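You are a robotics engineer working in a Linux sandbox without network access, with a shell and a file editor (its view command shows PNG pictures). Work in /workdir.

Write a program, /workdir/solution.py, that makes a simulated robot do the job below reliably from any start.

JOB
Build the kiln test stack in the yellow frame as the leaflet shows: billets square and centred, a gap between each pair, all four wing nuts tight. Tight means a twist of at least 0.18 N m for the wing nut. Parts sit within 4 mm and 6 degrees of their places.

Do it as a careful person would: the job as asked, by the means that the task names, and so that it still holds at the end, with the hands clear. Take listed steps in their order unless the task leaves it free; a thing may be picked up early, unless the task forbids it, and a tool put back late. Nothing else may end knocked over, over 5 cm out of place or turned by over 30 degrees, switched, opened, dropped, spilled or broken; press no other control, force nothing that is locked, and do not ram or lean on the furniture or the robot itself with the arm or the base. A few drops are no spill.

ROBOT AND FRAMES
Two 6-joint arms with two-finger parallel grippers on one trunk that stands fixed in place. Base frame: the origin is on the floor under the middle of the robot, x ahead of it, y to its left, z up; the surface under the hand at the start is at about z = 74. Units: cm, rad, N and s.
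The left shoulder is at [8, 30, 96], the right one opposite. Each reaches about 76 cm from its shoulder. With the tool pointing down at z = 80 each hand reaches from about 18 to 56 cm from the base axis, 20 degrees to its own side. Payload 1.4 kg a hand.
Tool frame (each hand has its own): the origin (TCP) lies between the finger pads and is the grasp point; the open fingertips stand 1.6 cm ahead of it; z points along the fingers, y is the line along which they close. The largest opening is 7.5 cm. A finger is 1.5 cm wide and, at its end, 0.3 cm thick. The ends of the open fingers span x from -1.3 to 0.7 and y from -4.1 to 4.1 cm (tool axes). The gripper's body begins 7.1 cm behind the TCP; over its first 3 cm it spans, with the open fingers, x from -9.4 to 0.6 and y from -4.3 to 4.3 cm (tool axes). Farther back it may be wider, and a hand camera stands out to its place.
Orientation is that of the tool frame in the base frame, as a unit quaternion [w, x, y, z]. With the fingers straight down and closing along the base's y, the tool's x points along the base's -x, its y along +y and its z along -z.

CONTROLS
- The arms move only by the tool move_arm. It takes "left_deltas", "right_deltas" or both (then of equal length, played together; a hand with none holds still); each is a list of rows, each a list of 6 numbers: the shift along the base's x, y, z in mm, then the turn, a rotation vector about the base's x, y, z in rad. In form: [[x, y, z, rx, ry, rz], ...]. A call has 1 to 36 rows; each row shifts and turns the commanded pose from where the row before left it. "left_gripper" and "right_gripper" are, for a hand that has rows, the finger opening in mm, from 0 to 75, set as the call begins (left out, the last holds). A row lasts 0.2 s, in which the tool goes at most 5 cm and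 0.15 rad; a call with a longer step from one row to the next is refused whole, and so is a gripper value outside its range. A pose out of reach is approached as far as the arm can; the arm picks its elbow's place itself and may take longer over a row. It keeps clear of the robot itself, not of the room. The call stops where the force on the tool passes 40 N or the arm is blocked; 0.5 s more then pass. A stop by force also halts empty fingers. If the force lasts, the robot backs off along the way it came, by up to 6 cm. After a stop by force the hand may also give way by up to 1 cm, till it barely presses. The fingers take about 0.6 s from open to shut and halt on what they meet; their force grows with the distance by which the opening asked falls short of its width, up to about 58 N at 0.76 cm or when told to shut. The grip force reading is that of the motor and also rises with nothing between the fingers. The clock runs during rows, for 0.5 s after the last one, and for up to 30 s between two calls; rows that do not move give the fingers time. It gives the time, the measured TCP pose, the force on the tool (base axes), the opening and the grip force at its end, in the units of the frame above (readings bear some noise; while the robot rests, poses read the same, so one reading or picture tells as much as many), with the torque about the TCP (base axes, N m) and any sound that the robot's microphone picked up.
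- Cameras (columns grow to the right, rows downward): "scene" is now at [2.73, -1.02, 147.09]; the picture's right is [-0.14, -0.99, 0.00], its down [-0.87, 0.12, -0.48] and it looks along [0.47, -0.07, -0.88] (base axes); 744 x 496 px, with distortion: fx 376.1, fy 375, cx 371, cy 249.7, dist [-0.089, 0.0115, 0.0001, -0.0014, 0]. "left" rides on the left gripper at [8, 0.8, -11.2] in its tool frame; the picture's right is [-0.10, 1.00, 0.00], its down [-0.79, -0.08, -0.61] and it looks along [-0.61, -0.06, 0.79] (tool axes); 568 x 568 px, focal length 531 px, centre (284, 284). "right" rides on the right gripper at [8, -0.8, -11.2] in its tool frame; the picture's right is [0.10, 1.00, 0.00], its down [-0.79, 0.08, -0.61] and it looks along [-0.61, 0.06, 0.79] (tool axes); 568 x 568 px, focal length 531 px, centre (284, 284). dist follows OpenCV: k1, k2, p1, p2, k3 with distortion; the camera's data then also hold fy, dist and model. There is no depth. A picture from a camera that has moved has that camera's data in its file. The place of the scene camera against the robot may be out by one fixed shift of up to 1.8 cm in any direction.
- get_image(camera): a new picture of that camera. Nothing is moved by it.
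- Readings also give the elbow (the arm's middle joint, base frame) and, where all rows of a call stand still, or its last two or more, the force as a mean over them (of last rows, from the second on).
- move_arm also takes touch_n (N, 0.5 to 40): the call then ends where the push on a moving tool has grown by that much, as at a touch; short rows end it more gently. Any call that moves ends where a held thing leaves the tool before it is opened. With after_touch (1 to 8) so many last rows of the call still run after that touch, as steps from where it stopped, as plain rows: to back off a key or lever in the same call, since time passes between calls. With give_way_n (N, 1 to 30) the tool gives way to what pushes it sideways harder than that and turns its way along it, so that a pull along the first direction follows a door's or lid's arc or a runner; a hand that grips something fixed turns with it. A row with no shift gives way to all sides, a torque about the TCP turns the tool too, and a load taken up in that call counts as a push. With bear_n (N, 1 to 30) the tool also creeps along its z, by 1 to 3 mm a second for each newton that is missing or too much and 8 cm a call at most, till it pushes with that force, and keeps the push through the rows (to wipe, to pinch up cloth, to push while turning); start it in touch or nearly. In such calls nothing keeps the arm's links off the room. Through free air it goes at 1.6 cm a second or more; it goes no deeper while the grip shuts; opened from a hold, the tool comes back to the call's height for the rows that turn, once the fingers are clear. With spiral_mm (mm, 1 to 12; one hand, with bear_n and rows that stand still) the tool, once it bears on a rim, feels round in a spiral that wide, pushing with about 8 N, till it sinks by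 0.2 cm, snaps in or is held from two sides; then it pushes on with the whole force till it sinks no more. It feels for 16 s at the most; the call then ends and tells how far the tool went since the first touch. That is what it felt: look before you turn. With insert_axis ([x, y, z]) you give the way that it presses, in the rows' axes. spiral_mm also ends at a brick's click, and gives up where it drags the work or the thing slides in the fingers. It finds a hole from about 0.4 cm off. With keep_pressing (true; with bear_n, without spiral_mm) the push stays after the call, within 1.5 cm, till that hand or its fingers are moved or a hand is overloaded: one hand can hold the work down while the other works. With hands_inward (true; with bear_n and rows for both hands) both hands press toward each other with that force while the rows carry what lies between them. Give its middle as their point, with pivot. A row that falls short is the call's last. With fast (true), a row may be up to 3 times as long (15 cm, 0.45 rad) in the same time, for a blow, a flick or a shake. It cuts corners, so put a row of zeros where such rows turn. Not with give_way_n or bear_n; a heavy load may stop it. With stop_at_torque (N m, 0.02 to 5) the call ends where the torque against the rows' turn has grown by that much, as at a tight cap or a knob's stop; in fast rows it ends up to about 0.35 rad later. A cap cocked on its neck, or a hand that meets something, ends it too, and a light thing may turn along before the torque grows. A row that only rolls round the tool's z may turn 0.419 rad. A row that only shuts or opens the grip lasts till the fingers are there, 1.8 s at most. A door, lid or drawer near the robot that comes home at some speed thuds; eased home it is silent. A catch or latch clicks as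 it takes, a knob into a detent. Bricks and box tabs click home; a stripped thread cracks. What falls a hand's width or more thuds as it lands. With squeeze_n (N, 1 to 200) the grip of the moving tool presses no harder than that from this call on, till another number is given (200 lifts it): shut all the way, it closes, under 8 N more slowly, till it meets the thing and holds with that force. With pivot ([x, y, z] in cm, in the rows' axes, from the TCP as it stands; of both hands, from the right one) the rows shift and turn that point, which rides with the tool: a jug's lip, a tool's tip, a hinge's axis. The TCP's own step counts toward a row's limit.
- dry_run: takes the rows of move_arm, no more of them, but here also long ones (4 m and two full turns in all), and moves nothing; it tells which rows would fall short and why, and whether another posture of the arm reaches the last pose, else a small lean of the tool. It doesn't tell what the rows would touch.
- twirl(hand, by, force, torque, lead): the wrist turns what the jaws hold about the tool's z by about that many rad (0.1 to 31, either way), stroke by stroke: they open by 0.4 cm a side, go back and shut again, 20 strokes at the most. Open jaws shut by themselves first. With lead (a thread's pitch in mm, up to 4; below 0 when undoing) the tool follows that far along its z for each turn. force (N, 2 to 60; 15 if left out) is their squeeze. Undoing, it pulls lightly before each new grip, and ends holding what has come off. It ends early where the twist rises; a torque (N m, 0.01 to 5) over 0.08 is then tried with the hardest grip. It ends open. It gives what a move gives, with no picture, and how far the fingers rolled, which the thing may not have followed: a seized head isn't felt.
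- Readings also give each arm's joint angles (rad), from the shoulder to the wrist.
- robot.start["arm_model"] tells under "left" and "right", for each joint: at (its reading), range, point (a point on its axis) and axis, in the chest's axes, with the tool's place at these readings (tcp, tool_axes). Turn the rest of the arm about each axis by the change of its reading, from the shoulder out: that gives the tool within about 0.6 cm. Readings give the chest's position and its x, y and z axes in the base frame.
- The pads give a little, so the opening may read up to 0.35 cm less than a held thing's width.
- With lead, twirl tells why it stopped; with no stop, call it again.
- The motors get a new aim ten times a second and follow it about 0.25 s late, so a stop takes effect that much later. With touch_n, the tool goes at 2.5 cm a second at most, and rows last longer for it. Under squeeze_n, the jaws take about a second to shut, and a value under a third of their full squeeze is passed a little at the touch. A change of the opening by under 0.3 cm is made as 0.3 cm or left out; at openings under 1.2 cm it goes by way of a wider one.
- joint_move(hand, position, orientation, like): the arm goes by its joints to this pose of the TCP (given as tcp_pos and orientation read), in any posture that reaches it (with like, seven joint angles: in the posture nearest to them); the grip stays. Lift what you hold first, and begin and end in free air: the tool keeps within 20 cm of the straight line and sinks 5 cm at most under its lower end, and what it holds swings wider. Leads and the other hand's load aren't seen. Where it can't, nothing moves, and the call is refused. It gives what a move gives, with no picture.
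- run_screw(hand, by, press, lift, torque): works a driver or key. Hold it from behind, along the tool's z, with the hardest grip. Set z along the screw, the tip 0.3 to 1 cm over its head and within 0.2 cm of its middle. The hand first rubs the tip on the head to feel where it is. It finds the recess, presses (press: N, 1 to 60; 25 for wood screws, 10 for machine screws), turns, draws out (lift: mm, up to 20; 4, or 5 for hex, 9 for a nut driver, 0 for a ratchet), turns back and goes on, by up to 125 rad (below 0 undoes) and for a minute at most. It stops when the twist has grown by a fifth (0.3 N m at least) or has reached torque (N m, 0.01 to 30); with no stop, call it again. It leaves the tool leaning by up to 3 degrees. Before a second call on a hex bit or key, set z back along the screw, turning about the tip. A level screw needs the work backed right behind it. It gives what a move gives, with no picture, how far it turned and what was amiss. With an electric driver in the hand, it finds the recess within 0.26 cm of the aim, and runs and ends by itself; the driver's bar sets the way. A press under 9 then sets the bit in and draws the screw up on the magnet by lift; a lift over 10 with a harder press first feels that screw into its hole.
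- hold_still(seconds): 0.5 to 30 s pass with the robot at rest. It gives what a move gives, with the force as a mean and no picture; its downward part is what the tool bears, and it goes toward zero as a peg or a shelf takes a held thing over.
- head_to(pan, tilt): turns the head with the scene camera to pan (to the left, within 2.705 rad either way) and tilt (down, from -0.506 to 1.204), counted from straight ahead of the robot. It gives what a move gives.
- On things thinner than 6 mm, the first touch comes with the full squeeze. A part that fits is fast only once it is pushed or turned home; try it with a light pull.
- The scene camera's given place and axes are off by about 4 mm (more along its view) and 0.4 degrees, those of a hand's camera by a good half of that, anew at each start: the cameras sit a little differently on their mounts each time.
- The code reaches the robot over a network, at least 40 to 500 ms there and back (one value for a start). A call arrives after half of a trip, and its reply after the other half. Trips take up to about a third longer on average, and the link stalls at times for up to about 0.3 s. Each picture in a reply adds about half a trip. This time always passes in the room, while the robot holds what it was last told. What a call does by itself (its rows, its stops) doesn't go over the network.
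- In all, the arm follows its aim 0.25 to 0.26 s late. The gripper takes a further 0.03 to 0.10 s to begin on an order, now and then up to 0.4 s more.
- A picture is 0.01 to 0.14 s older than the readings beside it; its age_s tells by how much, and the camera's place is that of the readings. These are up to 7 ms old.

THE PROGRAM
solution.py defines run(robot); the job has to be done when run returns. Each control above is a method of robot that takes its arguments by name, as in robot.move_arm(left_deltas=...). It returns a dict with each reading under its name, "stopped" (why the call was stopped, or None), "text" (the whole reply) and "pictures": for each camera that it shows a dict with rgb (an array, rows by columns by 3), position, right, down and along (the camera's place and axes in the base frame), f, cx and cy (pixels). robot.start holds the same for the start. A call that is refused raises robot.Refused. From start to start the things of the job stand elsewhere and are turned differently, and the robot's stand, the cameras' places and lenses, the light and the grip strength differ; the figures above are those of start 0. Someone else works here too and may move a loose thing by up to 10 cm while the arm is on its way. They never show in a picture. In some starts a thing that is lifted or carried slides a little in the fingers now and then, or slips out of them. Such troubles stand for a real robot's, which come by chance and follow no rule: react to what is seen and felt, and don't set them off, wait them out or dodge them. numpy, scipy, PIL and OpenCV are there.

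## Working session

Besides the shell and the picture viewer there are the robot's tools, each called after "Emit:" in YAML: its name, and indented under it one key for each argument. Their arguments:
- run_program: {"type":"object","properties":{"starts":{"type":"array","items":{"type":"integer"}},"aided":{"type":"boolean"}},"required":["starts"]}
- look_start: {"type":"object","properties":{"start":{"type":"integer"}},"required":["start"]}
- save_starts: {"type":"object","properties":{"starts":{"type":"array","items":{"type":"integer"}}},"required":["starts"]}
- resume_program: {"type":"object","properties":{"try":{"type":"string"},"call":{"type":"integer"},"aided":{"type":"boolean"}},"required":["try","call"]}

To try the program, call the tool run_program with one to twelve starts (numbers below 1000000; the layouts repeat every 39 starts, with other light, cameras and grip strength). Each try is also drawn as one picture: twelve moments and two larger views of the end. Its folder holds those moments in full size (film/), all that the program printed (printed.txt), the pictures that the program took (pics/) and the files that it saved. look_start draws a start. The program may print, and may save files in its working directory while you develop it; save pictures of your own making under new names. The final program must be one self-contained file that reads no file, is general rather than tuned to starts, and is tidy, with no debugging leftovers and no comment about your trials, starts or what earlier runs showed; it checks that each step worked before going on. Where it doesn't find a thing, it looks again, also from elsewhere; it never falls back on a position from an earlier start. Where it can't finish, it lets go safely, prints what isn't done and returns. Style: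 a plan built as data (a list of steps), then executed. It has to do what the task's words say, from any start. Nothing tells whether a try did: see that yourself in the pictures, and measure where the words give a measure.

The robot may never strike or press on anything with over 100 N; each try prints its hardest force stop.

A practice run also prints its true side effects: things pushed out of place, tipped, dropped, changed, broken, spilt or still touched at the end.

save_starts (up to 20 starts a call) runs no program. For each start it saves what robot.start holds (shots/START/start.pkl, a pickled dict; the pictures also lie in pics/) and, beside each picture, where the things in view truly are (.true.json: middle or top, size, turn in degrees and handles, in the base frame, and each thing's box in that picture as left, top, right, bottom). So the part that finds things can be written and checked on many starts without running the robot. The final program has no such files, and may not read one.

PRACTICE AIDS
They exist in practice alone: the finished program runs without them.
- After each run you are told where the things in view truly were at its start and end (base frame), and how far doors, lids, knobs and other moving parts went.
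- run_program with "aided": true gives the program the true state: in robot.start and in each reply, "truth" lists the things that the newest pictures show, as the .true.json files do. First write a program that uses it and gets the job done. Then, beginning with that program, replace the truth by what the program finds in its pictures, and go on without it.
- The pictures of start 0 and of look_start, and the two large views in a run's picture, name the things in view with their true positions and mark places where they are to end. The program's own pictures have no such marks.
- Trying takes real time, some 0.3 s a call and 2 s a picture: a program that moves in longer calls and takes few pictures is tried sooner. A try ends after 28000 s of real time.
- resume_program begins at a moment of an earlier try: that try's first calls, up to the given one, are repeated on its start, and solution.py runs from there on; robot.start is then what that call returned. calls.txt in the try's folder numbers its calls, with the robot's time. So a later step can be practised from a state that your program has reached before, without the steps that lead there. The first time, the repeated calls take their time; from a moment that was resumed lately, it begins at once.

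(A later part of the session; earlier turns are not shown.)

```bash
cd /workdir; cat src/a_geometry.py src/b_shapes.py src/c_vision.py
```

```text
"""Builds the kiln test stack: billets, stickers, clamp bars and wing nuts.

Lengths are in cm and angles in rad. A pose is a 4 x 4 matrix in the base frame.
"""
import itertools

import cv2
import numpy as np
from scipy.spatial.transform import Rotation

# ---------------------------------------------------------------- poses

X, Y, Z = np.eye(3)
DOWN = np.diag([-1.0, 1.0, -1.0])


def turn(vector):
    return cv2.Rodrigues(np.asarray(vector, float))[0]


def turn_vector(R):
    return Rotation.from_matrix(R).as_rotvec()


def pose(p=(0, 0, 0), R=None):
    T = np.eye(4)
    T[:3, 3] = p
    if R is not None:
        T[:3, :3] = R
    return T


def flat(x, y, z, yaw=0.0):
    return pose((x, y, z), turn(Z * yaw))


def inverse(T):
    return pose(-T[:3, :3].T @ T[:3, 3], T[:3, :3].T)


def carry(T, points):
    return np.asarray(points, float) @ T[:3, :3].T + T[:3, 3]


def nudged(T, twist):
    """T shifted by twist[:3] and turned about its own origin by twist[3:]."""
    return pose(T[:3, 3] + twist[:3], turn(twist[3:]) @ T[:3, :3])


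def shifted(T, shift):
    return pose(T[:3, 3] + shift, T[:3, :3])


def twist_between(start, end):
    return np.r_[end[:3, 3] - start[:3, 3], turn_vector(end[:3, :3] @ start[:3, :3].T)]


def yaw_of(T):
    return np.arctan2(T[1, 0], T[0, 0])


def wrapped(angle, period=2 * np.pi):
    return (angle + period / 2) % period - period / 2


def norm(vector):
    return float(np.linalg.norm(vector))


def unit(vectors):
    return vectors / np.maximum(np.linalg.norm(vectors, axis=-1, keepdims=True), 1e-9)


def cross_matrix(v):
    return np.array([[0, -v[2], v[1]], [v[2], 0, -v[0]], [-v[1], v[0], 0]])


def spread(shift, angle):
    """Covariance of a twist from its standard deviations."""
    return np.diag(np.r_[np.broadcast_to(shift, 3), np.broadcast_to(angle, 3)] ** 2.0)


# ---------------------------------------------------------------- the things of the job

TABLE = 74.0
PLATE = (10.5, 11.5, 0.6)           # half length, half width, thickness
RAIL = (9.8, 1.1, 2.6)              # half length, half width, top
LABEL = (-10.0, -8.4, 4.5)          # from x, to x, half width
ROD_X, ROD_Y, ROD_RADIUS, ROD_TOP = 8.2, 7.0, 0.4, 16.3
THREAD = 1.8
HOLE_RADIUS = 0.5
BILLET = (20.0, 5.2)
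PAINT = 0.8
STRIP = (19.6, 2.2)
HEIGHT = {"red": 3.0, "green": 2.4, "blue": 1.8, "sticker": 1.6, "bar": 1.8}
HUB = (0.85, 0.69, 1.1)             # radius below, radius above, height
BORE = 0.4
WING = [(0.82, 0.2), (1.65, 0.65), (2.0, 1.35), (1.95, 1.95), (1.7, 2.2), (1.3, 2.1), (0.69, 1.1)]
WING_HALF = 0.16


class Shape:
    """Boxes (two corners), upright posts (x, y, two heights, two radii), rings (x, y, z,
    radius, side seen from), painted lines on a top face and wings (outlines in x and z)."""

    def __init__(self, boxes=(), posts=(), rings=(), lines=(), wings=(), cores=()):
        self.boxes = np.array(boxes, float).reshape(-1, 2, 3)
        self.posts, self.rings, self.lines, self.wings = posts, rings, lines, wings
        around_posts = [[(x - 0.7 * r, y - 0.7 * r, z0), (x + 0.7 * r, y + 0.7 * r, z1)] for x, y, z0, z1, r, _ in posts]
        self.solids = np.concatenate([self.boxes, np.reshape([*around_posts, *cores], (-1, 2, 3))])

    def segments(self, eye):
        for box in self.boxes:
            facing = np.array([eye < box[0], eye > box[1]])
            for axis, i, j in itertools.product(range(3), (0, 1), (0, 1)):
                u, v = (axis + 1) % 3, (axis + 2) % 3
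                if facing[i, u] or facing[j, v]:
                    ends = box.copy()
                    ends[:, u], ends[:, v] = box[i, u], box[j, v]
                    yield ends
        for x, y, z0, z1, r0, r1 in self.posts:
            side = unit(np.cross(Z, eye - (x, y, 0)))
            for sign in (-1, 1):
                yield np.array([(x, y, z0) + sign * r0 * side, (x, y, z1) + sign * r1 * side])
        for line in self.lines:
            if eye[2] > line[0][2]:
                yield np.array(line, float)
        for wing in self.wings:
            middle = np.mean(wing, 0)
            for a, b in zip(wing, wing[1:]):
                outward = np.cross(b - a, Y)
                rim_shows = (outward @ (eye - a)) * (outward @ (a - middle)) > 0
                for y in (-WING_HALF, WING_HALF):
                    if rim_shows or (eye[1] - y) * y > 0:
                        yield np.array([a + y * Y, b + y * Y])

    def outline(self, eye, step):
        """Points on the edges that face the eye, with their directions."""
        points, tangents = [], []
        for a, b in self.segments(eye):
            count = max(2, int(norm(b - a) / step))
            points.append(a + (b - a) * ((np.arange(count) + 0.5) / count)[:, None])
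            tangents.append(np.tile(unit(b - a), (count, 1)))
        for x, y, z, radius, side in self.rings:
            if (eye[2] - z) * side >= 0:
                angle = np.linspace(0, 2 * np.pi, max(8, int(12 * radius / step)), endpoint=False)
                outward = np.c_[np.cos(angle), np.sin(angle), 0 * angle]
                points.append((x, y, z) + radius * outward)
                tangents.append(np.cross(Z, outward))
        return np.vstack(points), np.vstack(tangents)


def block(length, width, low, high, x=0.0, y=0.0):
    return (x - length / 2, y - width / 2, low), (x + length / 2, y + width / 2, high)


def frame_shape():
    x0, x1, half = LABEL
    label = [(x0, -half, PLATE[2]), (x0, half, PLATE[2]), (x1, half, PLATE[2]), (x1, -half, PLATE[2])]
    rods = [(sx * ROD_X, sy * ROD_Y) for sx in (-1, 1) for sy in (-1, 1)]
    return Shape(
        boxes=[block(2 * PLATE[0], 2 * PLATE[1], 0, PLATE[2])]
        + [block(2 * RAIL[0], 2 * RAIL[1], PLATE[2], RAIL[2], y=side * ROD_Y) for side in (-1, 1)],
        posts=[(x, y, low, high, ROD_RADIUS, ROD_RADIUS) for x, y in rods
               for low, high in ((RAIL[2], ROD_TOP - THREAD), (ROD_TOP - THREAD, ROD_TOP - 0.1))],
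        rings=[(x, y, ROD_TOP, ROD_RADIUS - 0.1, 1) for x, y in rods],
        lines=list(zip(label, label[1:] + label[:1])))


def billet_shape(height):
    x, y = BILLET[0] / 2 - PAINT, BILLET[1] / 2
    return Shape(boxes=[block(*BILLET, -height / 2, height / 2)],
                 lines=[[(end * x, -y, height / 2), (end * x, y, height / 2)] for end in (-1, 1)])


def strip_shape(height):
    return Shape(boxes=[block(*STRIP, -height / 2, height / 2)],
                 rings=[(end * ROD_X, 0, height / 2, HOLE_RADIUS, 1) for end in (-1, 1)])


def nut_shape():
    low, high, height = HUB
    return Shape(posts=[(0, 0, 0, height, low, high)],
                 rings=[(0, 0, 0, low, 0), (0, 0, height, high, 0), (0, 0, 0, BORE, -1), (0, 0, height, BORE, 1)],
                 wings=[np.array([(side * r, 0, z) for r, z in WING]) for side in (-1, 1)],
                 cores=[block(0.9, 1.8 * WING_HALF, 0.8, 2.0, x=side * 1.4) for side in (-1, 1)])


class Fingertips:
    """The outline of both fingers' ends in the tool frame, as a hand camera sees it."""

    solids = np.zeros((0, 2, 3))
    CORNERS = np.array([(0.57, 0.01, 1.48), (0.65, 0.26, 1.49), (-0.47, 0.01, 1.47),
                        (-1.73, 0.0, 0.05), (0.64, 0.71, -0.95), (-3.94, 0.15, -2.42)])

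    def __init__(self, opening):
        self.opening = opening

    def outline(self, eye, step):
        points, tangents = [], []
        for side, (i, j, count) in itertools.product((-1, 1), ((0, 1, 4), (0, 2, 7), (2, 3, 10), (1, 4, 16), (3, 5, 8))):
            a, b = (self.CORNERS[[i, j]] + Y * self.opening / 2) * (1, side, 1)
            points.append(a + (b - a) * ((np.arange(count) + 0.5) / count)[:, None])
            tangents.append(np.tile(unit(b - a), (count, 1)))
        return np.vstack(points), np.vstack(tangents)


SHAPES = {"frame": frame_shape(), "nut": nut_shape(),
          **{kind: billet_shape(HEIGHT[kind]) for kind in ("red", "green", "blue")},
          **{kind: strip_shape(HEIGHT[kind]) for kind in ("sticker", "bar")}}


class Thing:
    """A part, or something in the way. A long part's x runs along it, from its middle.
    A nut's origin is the middle of its underside, and its x runs along the wings."""

    def __init__(self, kind, T, shape=None):
        self.kind, self.T, self.shape = kind, T, shape or SHAPES[kind]
        self.placed = False

    def distance(self, points):
        """Distance of the points from this thing, below 0 inside it."""
        local = carry(inverse(self.T), points)
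        nearest = np.inf
        for low, high in self.shape.solids:
            outside = np.abs(local - (low + high) / 2) - (high - low) / 2
            inside = np.minimum(outside.max(-1), 0)
            nearest = np.minimum(nearest, np.sqrt((np.maximum(outside, 0) ** 2).sum(-1)) + inside)
        return nearest

    def covers(self, eye, points, margin=0.0):
        """Which of the points this thing hides from the eye."""
        into = inverse(self.T)
        start = carry(into, points)
        way = carry(into, eye) - start
        way[np.abs(way) < 1e-9] = 1e-9
        grow = np.array([margin, margin, 0.0]) - 0.01
        low = (self.shape.solids[:, 0, None] - grow - start) / way
        high = (self.shape.solids[:, 1, None] + grow - start) / way
        enter, leave = np.minimum(low, high).max(2), np.maximum(low, high).min(2)
        return ((enter < leave) & (leave > 0) & (enter < 1)).any(0)


# ---------------------------------------------------------------- pictures

class View:
    """A picture with the pose of its camera and a mask of what the robot hides in it."""

    def __init__(self, picture):
        self.rgb = np.asarray(picture["rgb"], np.float32)
        axes = np.array([picture["right"], picture["down"], picture["along"]]).T
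        self.T = pose(picture["position"], Rotation.from_matrix(axes).as_matrix())
        self.focal = np.array([picture["f"], picture.get("fy", picture["f"])])
        self.centre = np.array([picture["cx"], picture["cy"]]) - 0.5
        self.dist = np.array(picture.get("dist", np.zeros(5)), float)
        self.hidden = np.zeros(self.rgb.shape[:2], np.uint8)
        self.smooth = cv2.GaussianBlur(self.rgb, (0, 0), 0.7)
        self.floor = 0.15 * float(np.percentile(self.rgb, 90))
        self.edge_maps = {}

    def project(self, points):
        local = carry(inverse(self.T), points)
        xy = local[..., :2] / np.maximum(local[..., 2:], 0.5)
        if self.dist.any():
            k1, k2, p1, p2, k3 = self.dist
            x, y = xy[..., 0], xy[..., 1]
            r2 = np.minimum(x * x + y * y, 2.5)
            radial = 1 + r2 * (k1 + r2 * (k2 + r2 * k3))
            xy = np.stack([x * radial + 2 * p1 * x * y + p2 * (r2 + 2 * x * x),
                           y * radial + p1 * (r2 + 2 * y * y) + 2 * p2 * x * y], -1)
        return xy * self.focal + self.centre

    def rays(self, pixels):
        xy = (np.asarray(pixels, float).reshape(-1, 1, 2) - self.centre) / self.focal
        xy = cv2.undistortPoints(xy, np.eye(3), self.dist).reshape(-1, 2)
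        return np.c_[xy, np.ones(len(xy))] @ self.T[:3, :3].T

    def on_level(self, pixels, z):
        rays, eye = self.rays(pixels), self.T[:3, 3]
        return eye + rays * ((z - eye[2]) / np.minimum(rays[:, 2:], -1e-3))

    def shows(self, points, margin=3):
        pixels = self.project(points)
        limit = np.array(self.hidden.shape[::-1]) - 1 - margin
        inside = ((pixels >= margin) & (pixels <= limit)).all(-1)
        inside &= (points - self.T[:3, 3]) @ self.T[:3, 2] > 2
        return inside & (look_up(self.hidden, pixels) == 0)

    def pixel_motion(self, points):
        """How the pixels of these points move as the points move (N x 2 x 3)."""
        here = self.project(points)
        return np.stack([(self.project(points + 0.01 * axis) - here) / 0.01 for axis in (X, Y, Z)], -1)

    def edge_map(self, blur):
        """Edge direction as a doubled angle, scaled from 0 (no edge) to 1 (clear edge)."""
        if blur not in self.edge_maps:
            if blur == 0:
                tone = np.log(self.smooth + self.floor)
                gx, gy = (cv2.Sobel(tone, cv2.CV_32F, *order, scale=0.125) for order in ((1, 0), (0, 1)))
                xx, yy, xy = (gx * gx).sum(2), (gy * gy).sum(2), (gx * gy).sum(2)
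                found = np.dstack([xx - yy, 2 * xy]) / (xx + yy + 0.07 ** 2)[..., None]
                found[self.hidden > 0] = 0
            else:
                found = cv2.GaussianBlur(self.edge_map(0), (0, 0), blur)
            self.edge_maps[blur] = found
        return self.edge_maps[blur]


def look_up(image, pixels):
    columns = np.clip(np.rint(pixels[..., 0]).astype(int), 0, image.shape[1] - 1)
    rows = np.clip(np.rint(pixels[..., 1]).astype(int), 0, image.shape[0] - 1)
    return image[rows, columns]


def interpolate(image, pixels):
    pixels = pixels.astype(np.float32)
    return cv2.remap(image, pixels[..., 0], pixels[..., 1], cv2.INTER_LINEAR, borderMode=cv2.BORDER_REPLICATE)


# ---------------------------------------------------------------- fitting shapes to edges

class Edges:
    """The edge points of one thing that a view should show."""

    def __init__(self, view, thing, others, spacing=5.0):
        eye = view.T[:3, 3]
        local_eye = carry(inverse(thing.T), eye)
        step = spacing * max(norm(local_eye), 8.0) / view.focal[0]
        points, tangents = thing.shape.outline(local_eye, step)
        points, tangents = carry(thing.T, points), tangents @ thing.T[:3, :3].T
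        keep = view.shows(points)
        for other in {thing, *others}:
            keep[keep] = ~other.covers(eye, points[keep], 0.0 if other is thing else 0.08)
        self.view, self.thing, self.points = view, thing, points[keep]
        self.pixels = view.project(self.points)
        self.motion = view.pixel_motion(self.points)
        self.along = unit(np.einsum("nij,nj->ni", self.motion, tangents[keep]))
        self.across = self.along[:, ::-1] * [1, -1]

    def jacobian(self, nodes):
        """Pixel motion per twist of each free camera or thing (N x 2 x 6 per node)."""
        result = np.zeros((len(self.points), 2, 6 * len(nodes)))
        for i, node in enumerate(nodes):
            sign = 1 if node is self.thing else -1 if node is self.view else 0
            if sign:
                arm = self.points - node.T[:3, 3]
                result[:, :, 6 * i:6 * i + 3] = sign * self.motion
                result[:, :, 6 * i + 3:6 * i + 6] = sign * np.cross(arm[:, None, :], self.motion)
        return result

    def agreement(self, blur, moves=0.0):
        """How well the picture's edges run along these, for each set of pixel moves."""
        nx, ny = self.across.T
        found = look_up(self.view.edge_map(blur), self.pixels + moves)
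        return found[..., 0] * (nx * nx - ny * ny) + found[..., 1] * 2 * nx * ny

    def measure(self, reach):
        """Offset across each edge point to the picture's nearby edge, and its trust."""
        if not len(self.points):
            return np.zeros(0), np.zeros(0)
        offsets = np.arange(-reach - 1.5, reach + 1.6, 0.5)
        line = self.pixels[:, None] + offsets[None, :, None] * self.across[:, None]
        colours = sum(interpolate(self.view.smooth, line + side * self.along[:, None]) for side in (-1, 0, 1)) / 3
        slope = np.linalg.norm(colours[:, 2:] - colours[:, :-2], axis=2)
        contrast = slope / (colours[:, 1:-1].mean(2) + self.view.floor)
        before, middle, after = slope[:, :-2], slope[:, 1:-1], slope[:, 2:]
        trust = contrast[:, 1:-1] ** 2 / (contrast[:, 1:-1] ** 2 + 0.08 ** 2)
        trust *= (middle >= before) & (middle > after)
        appeal = trust * np.sqrt(middle) * np.exp(-0.5 * (offsets[2:-2] / (0.7 * reach)) ** 2)
        pick = np.arange(len(line)), appeal.argmax(1)
        bend = np.minimum(before[pick] - 2 * middle[pick] + after[pick], -1e-6)
        fraction = np.clip(0.25 * (before[pick] - after[pick]) / bend, -0.25, 0.25)
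        return offsets[2:-2][pick[1]] + fraction, trust[pick]


class Fit:
    """Moves free cameras and things till the modelled edges lie on those in the pictures.

    free maps each camera or thing that may move to the covariance of its present pose.
    """

    def __init__(self, views, things, free, screens=(), spacing=5.0):
        self.views, self.things, self.spacing = views, things, spacing
        self.screens = [*things, *screens]
        self.nodes = list(free)
        self.start = [node.T.copy() for node in self.nodes]
        size = 6 * len(free)
        self.prior = np.zeros((size, size))
        for i, covariance in enumerate(free.values()):
            self.prior[6 * i:6 * i + 6, 6 * i:6 * i + 6] = covariance + 1e-10 * np.eye(6)
        self.information = np.zeros((size, size))
        self.matched = {}

    def edges(self, spacing):
        return [Edges(view, thing, self.screens, spacing) for view in self.views for thing in self.things]

    def moved(self):
        return np.concatenate([twist_between(T, node.T) for T, node in zip(self.start, self.nodes)])

    def move(self, twists):
        for node, twist in zip(self.nodes, twists.reshape(-1, 6)):
            node.T = nudged(node.T, twist)

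    def search(self, sigmas=2.5):
        """Grid search along the three ways of moving that shift the edges most."""
        root = np.linalg.cholesky(self.prior)
        limit = None
        while limit is None or limit > 2:
            sets = [edges for edges in self.edges(2 * self.spacing) if len(edges.points)]
            if not sets:
                break
            jacobians = [edges.jacobian(self.nodes) @ root for edges in sets]
            normal = np.vstack([np.einsum("ni,nij->nj", e.across, j) for e, j in zip(sets, jacobians)])
            power, ways = np.linalg.eigh(normal.T @ normal / len(normal))
            pixels, ways = np.sqrt(np.maximum(power[-3:], 1e-9)), ways[:, -3:]
            reach = np.minimum(sigmas * pixels, limit or np.inf)
            pitch = max(1.0, (np.prod(np.maximum(reach, reach.max() / 8)) / 700) ** (1 / 3))
            axes = [np.arange(-int(r / pitch), int(r / pitch) + 1) * pitch / p for r, p in zip(reach, pixels)]
            grid = np.stack(np.meshgrid(*axes), -1).reshape(-1, 3) @ ways.T
            blur = round(0.7 * pitch, 0)
            score = sum(e.agreement(blur, np.einsum("nij,gj->gni", j, grid, optimize=True)).sum(1)
                        for e, j in zip(sets, jacobians))
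            total = grid + np.linalg.solve(root, self.moved())
            self.move(root @ grid[np.argmax(score * np.exp(-0.01 * (total ** 2).sum(1)))])
            limit = min(2.5 * pitch, 0.6 * reach.max()) if pitch > 1 else 0
        return self

    def refine(self, reaches=(6, 4, 3, 2, 1.5)):
        stiffness = np.linalg.inv(self.prior)
        for reach in reaches:
            sets = self.edges(self.spacing)
            measured = [edges.measure(reach) for edges in sets]
            offset, trust = (np.concatenate(part) for part in zip(*measured))
            rows = np.vstack([np.einsum("ni,nij->nj", e.across, e.jacobian(self.nodes)) for e in sets])
            step, moved = np.zeros(len(stiffness)), self.moved()
            for scale in (reach, reach / 2, reach / 3):
                weight = trust / (1 + ((offset - rows @ step) / scale) ** 2) ** 2 / 1.5 ** 2
                self.information = rows.T @ (rows * weight[:, None])
                step = np.linalg.solve(self.information + stiffness, rows.T @ (weight * offset) - stiffness @ moved)
            self.move(step)
        self.matched = {thing: np.zeros(2) for thing in self.things}
        for edges, (offset, trust) in zip(sets, measured):
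            self.matched[edges.thing] += ((trust > 0.3) & (np.abs(offset) < 1.2)).sum(), len(offset)
        self.covariance = np.linalg.inv(self.information + stiffness)
        return self

    def support(self, *things):
        """The share of the expected edge points that were found, and how many that is."""
        found, expected = sum(self.matched[thing] for thing in things or self.things)
        return found / max(expected, 1), int(found)
```

```bash
cd /workdir; cat src/d_finding.py src/e_arm.py src/f_room.py
```

```text
# ---------------------------------------------------------------- finding things by colour

def between(value, low, high, soft=0.05):
    return np.clip(np.minimum(value - low, high - value) / (2 * soft) + 0.5, 0, 1)


def materials(view):
    """For each material a picture of how much each pixel looks like it, from 0 to 1."""
    tone = np.log(cv2.GaussianBlur(view.rgb, (0, 0), 0.9) + 4)
    light, red, blue = tone[..., 1], tone[..., 0] - tone[..., 1], tone[..., 2] - tone[..., 1]
    table = (red < -0.15) & (blue < -0.05) & (blue > -0.42) & (view.hidden == 0)
    if table.sum() > 2000:
        light = light - np.median(light[table])
        table_blue = np.median(blue[table])
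    else:
        light, table_blue = light - np.median(light) + 0.3, -0.2
    return {
        "table": between(red, -2, -0.11) * between(blue, -0.5, 0.0),
        "yellow": between(red, 0.1, 0.7) * between(blue, -5, -0.68),
        "wood": between(red, 0.15, 0.72) * between(blue, -0.62, -0.11) * between(light, -0.3, 5),
        "red": between(red - 0.5 * np.abs(blue), 0.6, 5),
        "green": between(red, -3, -0.2) * between(blue - table_blue, -2, -0.15),
        "blue": between(red, -3, 0.05) * between(blue, 0.33, 5),
        "sticker": between(red, 0.0, 0.27) * between(blue, -0.2, 0.08) * between(light, 0.3, 5, 0.15),
        "bar": between(red, -0.11, 0.3) * between(blue, -0.05, 0.45) * between(light, -5, -0.15, 0.15),
    }


def patterns(kind):
    """Patches (material, weight, x, y, length, width) that make up a thing's top face."""
    if kind == "frame":
        length, width = 2 * PLATE[0], 2 * PLATE[1]
        return [("yellow", 1.0, 0, 0, length, width)] + [
            ("yellow", -0.25, x, y, dx, dy) for s in (-1, 1)
            for x, y, dx, dy in ((s * (length / 2 + 1.5), 0, 2, width), (0, s * (width / 2 + 1.5), length, 2))]
    if kind in ("sticker", "bar"):
        length, width = STRIP
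        return [(kind, 1.0, 0, 0, length, width - 0.4)] + [
            patch for s in (-1, 1) for patch in ((kind, -0.4, 0, s * (width / 2 + 1.8), length, 1.0),
                                                 (kind, -0.1, s * (length / 2 + 1.0), 0, 1.5, width))]
    length, width = BILLET
    return [("wood", 0.5, 0, 0, length - 2, width - 0.4)] + [
        (kind, 0.35, s * (length / 2 - PAINT / 2), 0, PAINT, width - 0.6) for s in (-1, 1)]


def candidates(view, kind, top, area, count, yaws, cell=0.25):
    """Likely places (score, x, y, yaw) of a thing whose top face lies level at height top.

    area is (x, y, radius). The picture is warped to a plan view for each yaw and the
    thing's patches are summed over it."""
    looks = materials(view)
    size = 2 * int((area[2] + 14) / cell) + 1
    line = (np.arange(size) - size // 2) * cell
    gx, gy = np.meshgrid(line, line)
    ground = np.dstack([gx + area[0], gy + area[1], np.full_like(gx, top)])
    pixels, seen = view.project(ground), view.shows(ground, 0)
    parts = patterns(kind)
    plans = {name: np.where(seen, interpolate(looks[name].astype(np.float32), pixels), np.float32(0.3))
             for name in {part[0] for part in parts}}
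    best, best_yaw = np.full((size, size), -1, np.float32), np.zeros((size, size))
    for yaw in yaws:
        warp = cv2.getRotationMatrix2D((size // 2, size // 2), np.degrees(yaw), 1)
        turned = {name: cv2.warpAffine(plan, warp, (size, size)) for name, plan in plans.items()}
        score = np.zeros((size, size), np.float32)
        for name, weight, x, y, length, width in parts:
            mean = cv2.blur(turned[name], (int(length / cell) | 1, int(width / cell) | 1))
            score += weight * np.roll(mean, (-round(y / cell), -round(x / cell)), (0, 1))
        score = cv2.warpAffine(score, warp, (size, size), flags=cv2.WARP_INVERSE_MAP | cv2.INTER_LINEAR)
        best_yaw[score > best] = yaw
        best = np.maximum(best, score)
    best[np.hypot(gx, gy) > area[2]] = -1
    found = []
    for _ in range(count):
        at = np.unravel_index(best.argmax(), best.shape)
        x, y, yaw = gx[at], gy[at], best_yaw[at]
        found.append((float(best[at]), x + area[0], y + area[1], yaw))
        along, across = (gx - x) * np.cos(yaw) + (gy - y) * np.sin(yaw), (gy - y) * np.cos(yaw) - (gx - x) * np.sin(yaw)
        best[(np.abs(along) < 14) & (np.abs(across) < (2.2 if kind in ("sticker", "bar") else 4.5))] = -1
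    return found


# ---------------------------------------------------------------- the arms

JOINTS = [0, 1, 3, 4, 5, 6]
FRICTION = np.array([4, 12, 12, 6, 7, 5]) * 1e-3      # how far each moving joint trails its aim
TIP = np.array([0.1, 0.0, 1.5])                        # middle of the fingers' ends, tool frame
STRAIGHT_ELBOW = 0.5

# What calibration finds out about an arm, with the spread expected beforehand.
ERRORS = {"offset": [0.035] * 6, "sag": [0.015] * 4, "play": [0.001],
          "base": [1.0, 1.0, 0.4, 0.01, 0.01, 0.012], "mount": [0.2, 0.15, 0.22, 0.004, 0.004, 0.004]}
ERROR_AT = dict(zip(ERRORS, np.split(np.arange(23), np.cumsum([len(v) for v in ERRORS.values()])[:-1])))
PLAY = 0.0027


def hand_spheres(opening):
    """Spheres (x, y, z, radius) that cover the hand, in the tool frame."""
    spheres = []
    finger = ((1.35, -0.35, 0.15), (0.7, -0.9, 0.2), (0.0, -1.5, 0.27), (-1.0, -2.4, 0.38), (-2.0, -3.3, 0.5),
              (-3.2, -5.0, 0.7), (-4.6, -8.7, 0.9), (-6.2, -8.4, 1.15))
    for side, (z, front, radius) in itertools.product((-1, 1), finger):
        back = 0.7 - radius
        for x in np.linspace(front, back, int((back - front) / (0.6 + 1.2 * radius)) + 2):
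            spheres.append((x, side * (opening / 2 + radius + 0.03 * (1.5 - z)), z, radius))
    spheres += [(x, y, -7.9, 1.2) for x in np.linspace(-8.5, -0.4, 5) for y in np.linspace(-3.6, 3.6, 5)]
    spheres += [(-4.8, 0, z, 3.2) for z in (-10.5, -13.5, -16.5)] + [(-8.5, 0, -10, 2.0), (-8.5, 0, -16.5, 3.6)]
    spheres += [(x, 0, -11.6, 0.9) for x in np.arange(-1.0, 6.0, 1.2)] + [(7.6, y, -12, 1.9) for y in (-0.5, 0.5)]
    return np.array(spheres)


def hand_outlines(opening):
    """Corner points of the convex pieces of the hand that its own camera sees."""
    pieces = [[(0.65, 0, 1.5), (0.65, 0.27, 1.5), (-0.47, 0, 1.5), (-1.73, 0, 0.05), (0.65, 0.72, -0.95)],
              [(-1.73, 0, 0.05), (0.65, 0.72, -0.95), (-3.94, 0.15, -2.42), (-7, 0.25, -4), (0.8, 2.3, -5.9),
               (0.9, 2.35, -6.6), (0.7, 2.35, -8), (0.7, 0.4, -8), (-7, 0.3, -8)]]
    outlines = [(np.array(piece) + Y * opening / 2) * (1, side, 1) for piece in pieces for side in (-1, 1)]
    rack = [(x, y - opening / 2, z) for x in (-1, 0.8) for y in (-2.3, 3.7) for z in (-6.35, -8)]
    rail = [(x, y, z) for x in (-1, 0.8) for y in (-4.6, 4.6) for z in (-7.35, -9)]
    return outlines + [np.array(rack), np.array(rail)]


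class Arm:
    """One arm: its kinematics, what is known of their errors, and its moves."""

    def __init__(self, robot, side):
        self.robot, self.side, self.sign = robot, side, 1 if side == "left" else -1
        start = robot.start
        model = start["arm_model"][side]
        chest = pose(start["chest position"], Rotation.from_matrix(np.array(start["chest axes"]).T).as_matrix())
        self.zero = np.array(model["at"])[JOINTS]
        self.limits = np.array(model["range"])[JOINTS] + (0.05, -0.05)
        self.limits[2, 0] = STRAIGHT_ELBOW
        self.points = carry(chest, np.array(model["point"])[JOINTS])
        self.axes = unit(np.array(model["axis"])[JOINTS] @ chest[:3, :3].T)
        self.home = chest @ pose(model["tcp"], Rotation.from_matrix(np.array(model["tool_axes"]).T).as_matrix())
        self.screws = np.zeros((6, 4, 4))
        for screw, axis, point in zip(self.screws, self.axes, self.points):
            screw[:3, :3], screw[:3, 3] = cross_matrix(axis), np.cross(point, axis)
        self.errors = np.zeros(23)
        self.doubt = np.diag(np.concatenate(list(ERRORS.values())) ** 2)
        self.slack, self.play = np.zeros(6), 0.0
        self.held, self.grip = None, None
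        self.q = None
        self.read(start)
        self.mount = inverse(self.nominal(self.q)) @ View(start["pictures"][side]).T

    # ---- kinematics

    def links(self, Q):
        angle = (np.asarray(Q) - self.zero)[..., None, None]
        steps = np.eye(4) + np.sin(angle) * self.screws + (1 - np.cos(angle)) * (self.screws @ self.screws)
        for i in range(1, 6):
            steps[..., i, :, :] = steps[..., i - 1, :, :] @ steps[..., i, :, :]
        return steps

    def nominal(self, Q):
        return self.links(Q)[..., 5, :, :] @ self.home

    def skeleton(self, Q):
        """The tool pose, and a point and the axis of each joint."""
        links = self.links(Q)
        points = np.einsum("...ijk,ik->...ij", links[..., :3, :3], self.points) + links[..., :3, 3]
        return links[..., 5, :, :] @ self.home, points, np.einsum("...ijk,ik->...ij", links[..., :3, :3], self.axes)

    def jacobian(self, Q):
        T, points, axes = self.skeleton(Q)
        return np.concatenate([np.cross(axes, T[..., None, :3, 3] - points), axes], -1).swapaxes(-1, -2)

    def tool(self, Q=None, errors=None):
        """The true tool pose at these motor angles, by the calibration."""
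        Q = self.q if Q is None else Q
        errors = self.errors if errors is None else errors
        T, points, axes = self.skeleton(Q)
        weight = T[..., :3, :] @ (-4.4, 0, -11, 1)
        load = (np.cross(weight[..., None, :] - points, -Z) * axes).sum(-1) / 30
        sag = np.r_[0, errors[ERROR_AT["sag"]], 0] * load
        play = np.r_[self.play * (PLAY + errors[ERROR_AT["play"]]), np.zeros(5)]
        about = pose(self.points[0])
        base = nudged(about, errors[ERROR_AT["base"]]) @ inverse(about)
        return base @ self.nominal(Q + errors[ERROR_AT["offset"]] + sag - play)

    def camera(self, errors=None):
        errors = self.errors if errors is None else errors
        return self.tool(errors=errors) @ nudged(self.mount, errors[ERROR_AT["mount"]])

    def solve(self, targets, seed=None):
        """Motor angles for true tool poses, and which of them are within reach."""
        targets = np.asarray(targets)
        wanted = targets.reshape(-1, 4, 4)
        if seed is None:
            wrist = wanted[:, :3, :] @ (-4.4, 0, -17, 1) - self.points[0]
            bearing = np.arctan2(wrist[:, 1], wrist[:, 0])
            heading = np.arctan2(-wanted[:, 0, 1], wanted[:, 1, 1])
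            Q = np.tile([0, 0.5, 1.4, 1.1, np.pi / 2, 0], (len(wanted), 1))
            Q[:, 0] = -self.sign * bearing
            Q[:, 5] = np.clip(self.sign * wrapped(heading - bearing), -2, 2)
        else:
            Q = np.broadcast_to(seed, (len(wanted), 6)).copy()
        scale = np.array([1, 1, 1, 20, 20, 20])
        miss, busy = np.zeros(len(Q)), np.arange(len(Q))
        for _ in range(25):
            T = self.tool(Q[busy])
            turns = Rotation.from_matrix(wanted[busy, :3, :3] @ T[:, :3, :3].swapaxes(1, 2)).as_rotvec()
            error = np.c_[wanted[busy, :3, 3] - T[:, :3, 3], turns] * scale
            miss[busy] = np.linalg.norm(error, axis=1)
            going = miss[busy] > 0.002
            busy, error = busy[going], error[going]
            if not len(busy):
                break
            J = self.jacobian(Q[busy]) * scale[:, None]
            step = np.linalg.solve(J.swapaxes(1, 2) @ J + 0.3 * np.eye(6), J.swapaxes(1, 2) @ error[..., None])[..., 0]
            step /= np.maximum(np.abs(step).max(1, keepdims=True) / 0.4, 1)
            Q[busy] = np.clip(Q[busy] + step, *self.limits.T)
        return Q.reshape(*targets.shape[:-2], 6), (miss < 0.03).reshape(targets.shape[:-2])

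    def spheres(self, Q, opening):
        """Middles and radii of spheres that cover the hand and the arm."""
        local = hand_spheres(opening)
        T, (_, points, _) = self.tool(Q), self.skeleton(Q)
        hand = local[:, :3] @ T[..., :3, :3].swapaxes(-1, -2) + T[..., None, :3, 3]
        share = np.linspace(0, 1, 6)[:, None]
        forearm = points[..., 2:3, :] * (1 - share) + points[..., 3:4, :] * share
        return np.concatenate([hand, forearm], -2), np.r_[local[:, 3], np.full(6, 4.5)]

    # ---- calibration

    def camera_jacobian(self):
        here = self.camera()
        return np.array([twist_between(here, self.camera(self.errors + 1e-4 * d)) for d in np.eye(23)]).T / 1e-4

    def learn(self, jacobian, prior, twist, covariance):
        """Kalman update from a fit that turned a prior into this twist and covariance."""
        gain = self.doubt @ jacobian.T @ np.linalg.inv(prior)
        self.errors = self.errors + gain @ twist
        self.doubt = self.doubt - gain @ (prior - covariance) @ gain.T

    def look(self):
        view = View(self.robot.get_image(camera=self.side)["pictures"][self.side])
        view.T = self.camera()
        self.mask(view)
        return view

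    def mask(self, view, margin=3):
        view.hidden[:] = 0
        for corners in hand_outlines(self.opening):
            pixels = view.project(carry(self.tool(), corners))
            cv2.fillConvexPoly(view.hidden, cv2.convexHull(np.rint(pixels).astype(np.int32)), 1)
        view.hidden = cv2.dilate(view.hidden, np.ones((2 * margin + 1,) * 2, np.uint8))
        view.edge_maps.clear()

    def find_fingertips(self, view):
        """Learns how the camera sits on the hand from where it shows the fingertips."""
        at = ERROR_AT["mount"]
        view.hidden[:] = 0
        view.edge_maps.clear()
        view.T = before = nudged(self.mount, self.errors[at])
        prior = self.doubt[np.ix_(at, at)] + spread(0.03, 0.001)
        fit = Fit([view], [Thing("fingers", pose(), Fingertips(self.opening))], {view: prior}).search(3).refine()
        found = fit.support()[0] > 0.8
        if found:
            self.learn(np.eye(23)[at], prior, twist_between(before, view.T), fit.covariance)
        view.T = self.camera()
        self.mask(view)
        return found

    # ---- moving

    def read(self, reply):
        """Takes the joint angles from a reply, sharpened by its finer tool position."""
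        w, x, y, z = reply[self.side + "_orientation"]
        tool = pose(reply[self.side + "_tcp_pos"], Rotation.from_quat([x, y, z, w]).as_matrix())
        q = np.array(reply[self.side + "_joint angles"])[JOINTS]
        scale = np.array([1 / 0.008] * 3 + [1 / 0.0007] * 3)
        rows = np.vstack([self.jacobian(q) * scale[:, None], np.eye(6) / 0.0005])
        q = q + np.linalg.lstsq(rows, np.r_[twist_between(self.nominal(q), tool) * scale, np.zeros(6)], rcond=None)[0]
        if self.q is not None:
            self.play = float(np.clip(self.play + (q[0] - self.q[0]) / PLAY, -1, 1))
        self.q, self.reply = q, reply
        self.opening = reply[self.side + "_width"]
        self.force = np.array(reply[self.side + "_force"])

    def send(self, aims, opening=None, **options):
        """Plays motor aims as rows of the commanded tool pose. Tells whether all of them ran."""
        poses = self.nominal(np.vstack([self.q + self.slack, aims]))
        rows = []
        for a, b in zip(poses, poses[1:]):
            twist = twist_between(a, b)
            parts = int(max(norm(twist[:3]) / 4.8, norm(twist[3:]) / 0.145)) + 1
            rows += [(twist * (10, 10, 10, 1, 1, 1) / parts).tolist()] * parts
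        if opening is not None:
            options[self.side + "_gripper"] = float(np.clip(10 * opening, 0, 75))
        for i in range(0, len(rows), 36):
            reply = self.robot.move_arm(**{self.side + "_deltas": rows[i:i + 36]}, **options)
            self.read(reply)
            if reply["stopped"] or "out of reach" in reply["text"]:
                return False
        return True

    def follow(self, path, touching=False, **options):
        """Follows motor angles, each joint's aim leading by what friction holds it back.

        In touch with something, the lead that the push takes is kept in mind too."""
        path = np.atleast_2d(path)
        start, slack, aims = self.q, self.slack, []
        way, since = np.zeros(6), start.copy()
        for q in path:
            moving = np.abs(q - since) > 0.0008
            way = np.where(moving, np.sign(q - since), way)
            if not aims and len(path) > 1:
                first = np.sign(path[:4][-1] - start) * (np.abs(path[:4][-1] - start) > 0.002)
                aims.append(start + np.where(first != 0, 0.8 * first * FRICTION, slack))
            since = np.where(moving, q, since)
            aims.append(q + np.where(way != 0, way * FRICTION, slack))
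        done = self.send(aims, **options)
        lead = aims[-1] - self.q
        if not done:
            self.slack = way * FRICTION
        elif touching:
            self.slack = lead
        else:
            followed = (way != 0) & (np.abs(self.q - start) > 0.0015)
            self.slack = np.where(followed, way * FRICTION, np.clip(lead, -FRICTION, FRICTION))
        return done

    def glide(self, corners, speed=4.0, **options):
        """Goes through motor angles in straight joint moves, easing out and in."""
        corners = np.vstack([self.q, corners])
        path = []
        for a, b in zip(corners, corners[1:]):
            T = self.nominal(a + (b - a) * np.linspace(0, 1, 5)[:, None])
            twists = np.array([twist_between(u, v) for u, v in zip(T, T[1:])])
            length = max(np.linalg.norm(twists[:, :3], axis=1).sum(), 30 * np.linalg.norm(twists[:, 3:], axis=1).sum())
            path.append(a + (b - a) * eased(length, speed)[:, None])
        return self.follow(np.vstack(path), **options)

    def line(self, target, speed=1.5, **options):
        """Moves the tool straight to a true pose, as far as that is within reach."""
        here = self.tool()
        twist = twist_between(here, target)
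        shares = eased(max(norm(twist[:3]), 25 * norm(twist[3:])), speed)
        path, reached = self.solve([nudged(here, twist * share) for share in shares], self.q)
        path = path[np.logical_and.accumulate(reached)]
        return bool(len(path)) and self.follow(path, **options) and bool(reached.all())

    def settle(self, target, within=0.08, tries=6, at=TIP):
        """Creeps till a point of the tool is where the target pose has it."""
        for attempt in range(tries + 1):
            here = self.tool()
            miss = norm(carry(here, at) - carry(target, at)) + 4 * norm(twist_between(here, target)[3:])
            if miss < within or attempt == tries:
                break
            self.follow(self.solve(target, self.q)[0])
        return miss

    def set_fingers(self, opening, squeeze=200, wait=3):
        self.send(np.tile(self.q + self.slack, (wait, 1)), opening, squeeze_n=squeeze)

    def hold(self, thing):
        self.held, self.grip = thing, inverse(self.tool()) @ thing.T


def eased(length, speed):
    """Shares of a way, row by row, that start and end slowly."""
    count = int(1.5 * length / speed) + (3 if length > 0.5 else 1)
    share = np.arange(1, count + 1) / count
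    return share * share * (3 - 2 * share)


# ---------------------------------------------------------------- keeping clear

class Trouble(Exception):
    """A step went wrong in a way that another attempt may mend."""


def obstacle(kind, low, high, T=None):
    return Thing(kind, pose() if T is None else T, Shape(boxes=[(low, high)]))


PLATFORM = obstacle("platform", (-9, -44, 80), (14.2, 44, 89.6))
MAST = obstacle("mast", (-8, -6, 80), (5, 6, 160))


def part_spheres(thing):
    """Spheres that fill a part, in its own frame."""
    if thing.kind == "nut":
        return np.array([(0, 0, 0.7, 0.9), (-1.4, 0, 1.5, 0.7), (1.4, 0, 1.5, 0.7)])
    half = thing.shape.boxes[0, 1]
    radius = half[2]
    across = np.linspace(-1, 1, 3 if half[1] > 2 else 2) * (half[1] - radius)
    return np.array([(x, y, 0, radius) for x in np.linspace(-1, 1, 15) * (half[0] - 0.7 * radius) for y in across])


def clearance(middles, radii, things, table=True):
    """The least gap between each set of spheres and the things."""
    gap = (middles[..., 2] - radii - TABLE).min(-1) if table else np.full(middles.shape[:-2], 10.0)
    low, high = middles.reshape(-1, 3).min(0) - 8, middles.reshape(-1, 3).max(0) + 8
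    for thing in things:
        solids = thing.shape.solids
        corners = carry(thing.T, list(itertools.product(*zip(solids[:, 0].min(0), solids[:, 1].max(0)))))
        if (corners.max(0) > low).all() and (corners.min(0) < high).all():
            reach = radii[:, None] + 3
            near = ((middles > corners.min(0) - reach) & (middles < corners.max(0) + reach)).all(-1)
            gaps = np.full(near.shape, 3.0)
            gaps[near] = thing.distance(middles[near]) - np.broadcast_to(radii, near.shape)[near]
            gap = np.minimum(gap, gaps.min(-1))
    return np.minimum(gap, 3.0)


def arm_clearance(arm, Q, things, opening=None, load=None):
    """The least gap of the arm at each posture; load is a part and its pose in the tool."""
    middles, radii = arm.spheres(Q, arm.opening if opening is None else opening)
    if load:
        part, grip = load
        local, T = part_spheres(part), arm.tool(Q) @ grip
        carried = local[:, :3] @ T[..., :3, :3].swapaxes(-1, -2) + T[..., None, :3, 3]
        middles, radii = np.concatenate([middles, carried], -2), np.r_[radii, local[:, 3]]
    return clearance(middles, radii, things)


def route(arm, goal, things, margin=1.8, opening=None):
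    """Postures through which the arm gets to the goal clear of all things, or None."""
    load = (arm.held, arm.grip) if arm.held else None

    def gaps(Q):
        return arm_clearance(arm, Q, things, opening, load)

    ends = np.array([arm.q, goal])
    end_gaps, end_places = gaps(ends), arm.tool(ends)[:, :3, 3]

    def free(a, b):
        Q = a + (b - a) * np.linspace(0, 1, int(np.abs(b - a).max() / 0.03) + 3)[:, None]
        travel = np.linalg.norm(arm.tool(Q)[:, None, :3, 3] - end_places, axis=2)
        needed = np.minimum(margin, (end_gaps - 0.15 + 0.15 * travel).min(1))
        return all((gaps(Q[i::3]) >= needed[i::3]).all() for i in (1, 2, 0))

    if free(*ends):
        return [goal]
    random = np.random.default_rng(0)
    share = random.uniform(-0.1, 1.1, (500, 1))
    stops = ends[0] + (ends[1] - ends[0]) * np.clip(share + random.normal(0, 0.15, (500, 6)), 0, 1)
    stops += random.normal((0, -0.6, 0, -0.5, 0, 0), (0.6, 0.7, 0.8, 0.7, 0.3, 0.6), (500, 6)) * random.uniform(0.1, 0.7, (500, 1))
    lifted, reached = arm.solve([shifted(T, Z * up) for T in arm.tool(ends) for up in (3, 6, 10, 14)], np.repeat(ends, 4, 0))
    stops = np.clip(np.vstack([stops, lifted[reached]]), *arm.limits.T)
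    T = arm.tool(stops)
    stops = stops[(T[:, 2, 2] < -0.45) & (T[:, 2, 3] < 108) & (gaps(stops) > margin)]

    def length(a, b):
        return np.linalg.norm((a - b) * (1, 1, 0.8, 0.6, 0.5, 0.4), axis=-1)

    stops = stops[np.argsort(length(stops, ends[0]) + length(stops, ends[1]))][:150]
    leaving, arriving = [], []
    for stop in stops:
        leaves, arrives = free(ends[0], stop), free(stop, goal)
        if leaves and arrives:
            return [stop, goal]
        pairs = [(stop, other) for other in arriving[:4]] if leaves else [(other, stop) for other in leaving[:4]] if arrives else []
        for a, b in pairs:
            if free(a, b):
                return [a, b, goal]
        if leaves or arrives:
            (leaving if leaves else arriving).append(stop)
    return None
```

```bash
cd /workdir; cat dev/dbg.py dev/sheet.py dev/t12.py dev/t11.py; ls shots/0 shots/0/pics; cat shots/0/pics/000_scene.true.json | head -c 2500
```

```text
import pickle,json,glob,sys,time
import kiln as K
from kiln import *
from sheet import sheet
np.set_printoptions(precision=2,suppress=True,linewidth=170)
HH={'red-ended billet':('red',3.0),'green-ended billet':('green',2.4),'blue-ended billet':('blue',1.8),'drilled sticker':('sticker',1.6),'clamp bar':('bar',1.8)}
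def truth_things(T):
    out=[]
    for t in T:
        if t['name'] in HH:
            k,h=HH[t['name']]
            if 'billet' in t['name']: out.append(Thing(k,flat(*t['centre'],np.radians(t['yaw']))))
            else: out.append(Thing(k,flat(*t['centre'],np.radians(t['yaw']+90))))
    return out
def shot(s):
    return pickle.load(open(f'/workdir/shots/{s}/start.pkl','rb')),json.load(open(f'/workdir/shots/{s}/pics/000_scene.true.json'))['things']
def draw(view,things,k=1,box=None,gain=None,screens=(),spacing=5,text=''):
    im=view.rgb[...,::-1]
    g=gain or min(3,200/np.percentile(im,95)); im=np.clip(im*g,0,255).astype(np.uint8)
    im=im.copy(); cs,_=cv2.findContours(view.hidden,cv2.RETR_LIST,cv2.CHAIN_APPROX_NONE); cv2.drawContours(im,cs,-1,(255,120,0),1)
    x0,y0,x1,y1=box or (0,0,im.shape[1],im.shape[0])
    im=cv2.resize(im[y0:y1,x0:x1],None,fx=k,fy=k,interpolation=cv2.INTER_CUBIC)
    for t in things:
        e=Edges(view,t,[*things,*screens],spacing); o,tr=e.measure(1.5)
        for u,oo,tt in zip(e.pixels,o,tr):
            c=(0,255,0) if tt>.3 and abs(oo)<1.2 else (255,0,255)
            p=(u+.5-(x0,y0))*k-.5
            cv2.circle(im,tuple(np.rint(p*8).astype(int)),8 if k>1.4 else 5,c,-1,cv2.LINE_AA,3)
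    cv2.putText(im,text,(3,im.shape[0]-6),0,.5,(0,255,255),1)
    return im
def rough_mask(v,h):
    m=v.hidden
    for P in ([(0,325),(100,255),(145,195),(158,205),(130,455),(280,465),(285,530),(410,530),(408,260),(425,220),(490,300),(568,360),(568,568),(0,568)],):
        P=np.array(P)
        if h=='left': P=P*[-1,1]+[567,0]; P=np.vstack([P[:4],[(437,440),(285,450),(285,510),(160,520)],P[8:]])
        cv2.fillPoly(m,[P.astype(np.int32)],1)
class Fake:
    def __init__(s,start): s.start=start
import cv2,glob,numpy as np,sys,os
def sheet(ims,cols,out='/workdir/dev/m.png',scale=1):
    H=max(i.shape[0] for i in ims);W=max(i.shape[1] for i in ims)
    rows=(len(ims)+cols-1)//cols
    S=np.zeros((rows*H,cols*W,3),np.uint8)
    for k,i in enumerate(ims): S[k//cols*H:k//cols*H+i.shape[0],k%cols*W:k%cols*W+i.shape[1]]=i
    if scale!=1:S=cv2.resize(S,None,fx=scale,fy=scale,interpolation=cv2.INTER_AREA if scale<1 else cv2.INTER_CUBIC)
    cv2.imwrite(out,S)
if __name__=='__main__':
    f=sorted(glob.glob(sys.argv[1]+'/pics/*.png'))
    f=eval('f['+sys.argv[2]+']') if ':' in sys.argv[2] else [f[int(i)] for i in sys.argv[2].split(',')]
    ims=[]
    for x in f:
        i=cv2.imread(x);cv2.putText(i,os.path.basename(x)[:-4],(3,i.shape[0]-6),0,.6,(0,255,255),1);ims.append(i)
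    sheet(ims,int(sys.argv[3]),scale=float(sys.argv[4]) if len(sys.argv)>4 else 1)
from dbg import *
J=JOINTS; ims=[]
for s,F0 in((0,(38,-10)),(4,(33,-5))):
    L=pickle.load(open(f'../runs/008_start{s}/log.pkl','rb')); S,tr=shot(s)
    F=Thing('frame',flat(*F0,74,0)); A={h:Arm(Fake(S),h) for h in('left','right')}; n={h:0 for h in A}; E={h:[] for h in A}
    for nm,k,r,c in L:
        if nm=='move_arm':
            for a in A.values(): a.read(r)
        if nm!='get_image' or k['camera']=='scene': continue
        h=k['camera']; a=A[h]; n[h]+=1
        if n[h]>28: continue
        v=View(r['pictures'][h]); v.T=a.camera(); a.mask(v)
        if n[h]<=3: a.find_fingertips(v)
        Jc=a.camera_jacobian(); P=Jc@a.doubt@Jc.T+spread(.04,.0012); T0=v.T.copy()
        f=Fit([v],[F],{v:P}).search(3).refine(); tw=twist_between(T0,v.T)
        tip=carry(v.T@inverse(T0),a.tool()[:3,3])-a.tool()[:3,3]
        E[h].append((norm(tip)*10,f.support()[0]))
        if f.support()[0]>.7: a.learn(Jc,P,tw,f.covariance)
        if n[h] in(2,26) and s==0: ims.append(draw(v,[F]))
    for h in A: print(s,h,'tcp miss mm',np.array(E[h])[:,0].round(1),'\n   sup',np.array(E[h])[:,1].min(),{k:(A[h].errors[i]*(1 if k in('base','mount') else 57.3)).round(2).tolist() for k,i in ERROR_AT.items()})
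sheet(ims,4,scale=.7)
from dbg import *
from lib import KIN,J
for s in(0,4):
  L=pickle.load(open(f'../runs/008_start{s}/log.pkl','rb'))
  for h in('left','right'):
    k=KIN[h];rows=[];prev=None
    for n,kw,r,c in L:
        if n!='move_arm' or h+'_deltas' not in kw: continue
        if 'reach' in r['text']: break
        q=np.array(r[h+'_joint angles'])[J]; qc,e=k.ik(*c[h],q)
        d=np.array(kw[h+'_deltas'][0]); pb,Rb=c[h][0]-d[:3]/10,turn(-d[3:])@c[h][1]; qb,_=k.ik(pb,Rb,q)
        p,R,Jm,P=k.fk(q,True); com=p+R@[-4.4,0,-11]; g=np.array([np.cross(com-P[i],-Z)@Jm[3:,i] for i in range(6)])/30
        rows.append((qc-q,qc-qb,g))
    lag,dq,g=(np.array(x) for x in zip(*rows)); o=''
    for i in range(6):
        m=abs(dq[:,i])>.015; A=np.c_[np.sign(dq[m,i]),np.ones(m.sum()),g[m,i]]; x=np.linalg.lstsq(np.r_[A,[[0,0,.3]]],np.r_[lag[m,i],0],rcond=None)[0]
        o+=' | b %.1f c %.1f g %.1f sd %.1f'%(*(x*1e3),np.std(lag[m,i]-A@x)*1e3)
    print(s,h[0],o)
S,_=shot(0); v=View(S['pictures']['scene'])
for z in(86,88,90,92): print(z,v.on_level([(75,395),(620,333),(660,472)],z)[:,:2].ravel())
V=pickle.load(open('V.pkl','rb'))
for z in(86,88,90,92): print(z,V[3].on_level([(470,5),(392,530)],z)[:,:2].ravel(),V[3].on_level([(506,146),(412,400)],z)[:,:2].ravel())
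ims=[]
for s in(3,9,12,4):
    S,_=shot(s); v=View(S['pictures']['scene']); im=draw(v,[])
    for z,c in((88,(0,0,255)),):
        for x in(10,15,20):
            for u in v.project(np.array([[x,y,z] for y in np.arange(-40,41,2.)])): cv2.circle(im,tuple(u.astype(int)),1,c,-1)
    ims.append(im[200:])
sheet(ims,2,scale=.8)
shots/0:
pics
start.pkl

shots/0/pics:
000_left.json
000_left.png
000_left.true.json
000_right.json
000_right.png
000_right.true.json
000_scene.json
000_scene.png
000_scene.true.json
{"time_s": 0.0, "things": [{"name": "red-ended billet", "centre": [32.0, 7.5, 75.5], "size": [20.0, 5.2, 3.0], "yaw": 10.0, "tilt": 0, "foot_top_z": [74.0, 77.0], "box": [286, 250, 335, 349]}, {"name": "red-ended billet", "centre": [34.4, -36.1, 75.5], "size": [20.0, 5.2, 3.0], "yaw": 1.0, "tilt": 0, "foot_top_z": [74.0, 77.0], "box": [485, 217, 543, 309]}, {"name": "drilled sticker", "centre": [48.9, 15.4, 74.8], "size": [2.2, 19.6, 1.6], "yaw": -2.0, "tilt": 0, "foot_top_z": [74.0, 75.6], "box": [225, 224, 314, 243]}, {"name": "drilled sticker", "centre": [51.6, -31.9, 74.8], "size": [2.2, 19.6, 1.6], "yaw": -158.0, "tilt": 0, "foot_top_z": [74.0, 75.6], "box": [446, 196, 483, 219]}, {"name": "green-ended billet", "centre": [31.9, -26.4, 75.2], "size": [20.0, 5.2, 2.4], "yaw": -2.0, "tilt": 0, "foot_top_z": [74.0, 76.4], "box": [449, 233, 498, 326]}, {"name": "green-ended billet", "centre": [33.9, 25.5, 75.2], "size": [20.0, 5.2, 2.4], "yaw": 12.0, "tilt": 0, "foot_top_z": [74.0, 76.4], "box": [200, 253, 245, 352]}, {"name": "drilled sticker", "centre": [65.3, 19.7, 74.8], "size": [2.2, 19.6, 1.6], "yaw": -108.0, "tilt": 0, "foot_top_z": [74.0, 75.6], "box": [234, 147, 270, 214]}, {"name": "drilled sticker", "centre": [61.2, -32.6, 74.8], "size": [2.2, 19.6, 1.6], "yaw":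 -2.0, "tilt": 0, "foot_top_z": [74.0, 75.6]}, {"name": "blue-ended billet", "centre": [35.0, 16.1, 74.9], "size": [20.0, 5.2, 1.8], "yaw": 0.0, "tilt": 0, "foot_top_z": [74.0, 75.8], "box": [253, 245, 283, 340]}, {"name": "blue-ended billet", "centre": [37.5, -46.1, 74.9], "size": [20.0, 5.2, 1.8], "yaw": 3.0, "tilt": 0, "foot_top_z": [74.0, 75.8], "box": [525, 204, 580, 288]}, {"name": "clamp bar", "centre": [53.5, -10.7, 74.9], "size": [2.2, 19.6, 1.8], "yaw": 3.0, "tilt": 0, "foot_top_z": [74.0, 75.8], "box": [340, 191, 424, 215]}, {"name": "clamp bar", "centre": [60.6, -4.3, 74.9], "size": [2.2, 19.6, 1.8], "yaw": -3.0, "tilt": 0, "foot_top_z": [74.0, 75.8], "box": [311, 174, 392, 191]}, {"name": "wing nut", "centre": [27.3, 35.6, 74.8], "size": [4.0, 1.7, 2.2], "yaw": -12.0, "tilt": 90, "foot_top_z": [74.0, 75.7], "box": [164, 327, 180, 348]}, {"name": "wing nut", "centre": [52.9, 36.2, 74.8], "size": [4.0, 1.7, 2.2], "yaw": -112.0, "tilt": 90, "foot_top_z": [74.0, 75.7], "box": [171, 223, 188, 235]}, {"name": "wing nut", "centre": [24.2, -54.9, 74.8], "size": [4.0, 1.7, 2.2], "yaw": 59.0, "tilt": 90, "foot_top_z": [74.0, 75.7], "box": [599, 285, 618, 300]}, {"name": "wing nut", "ce
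```

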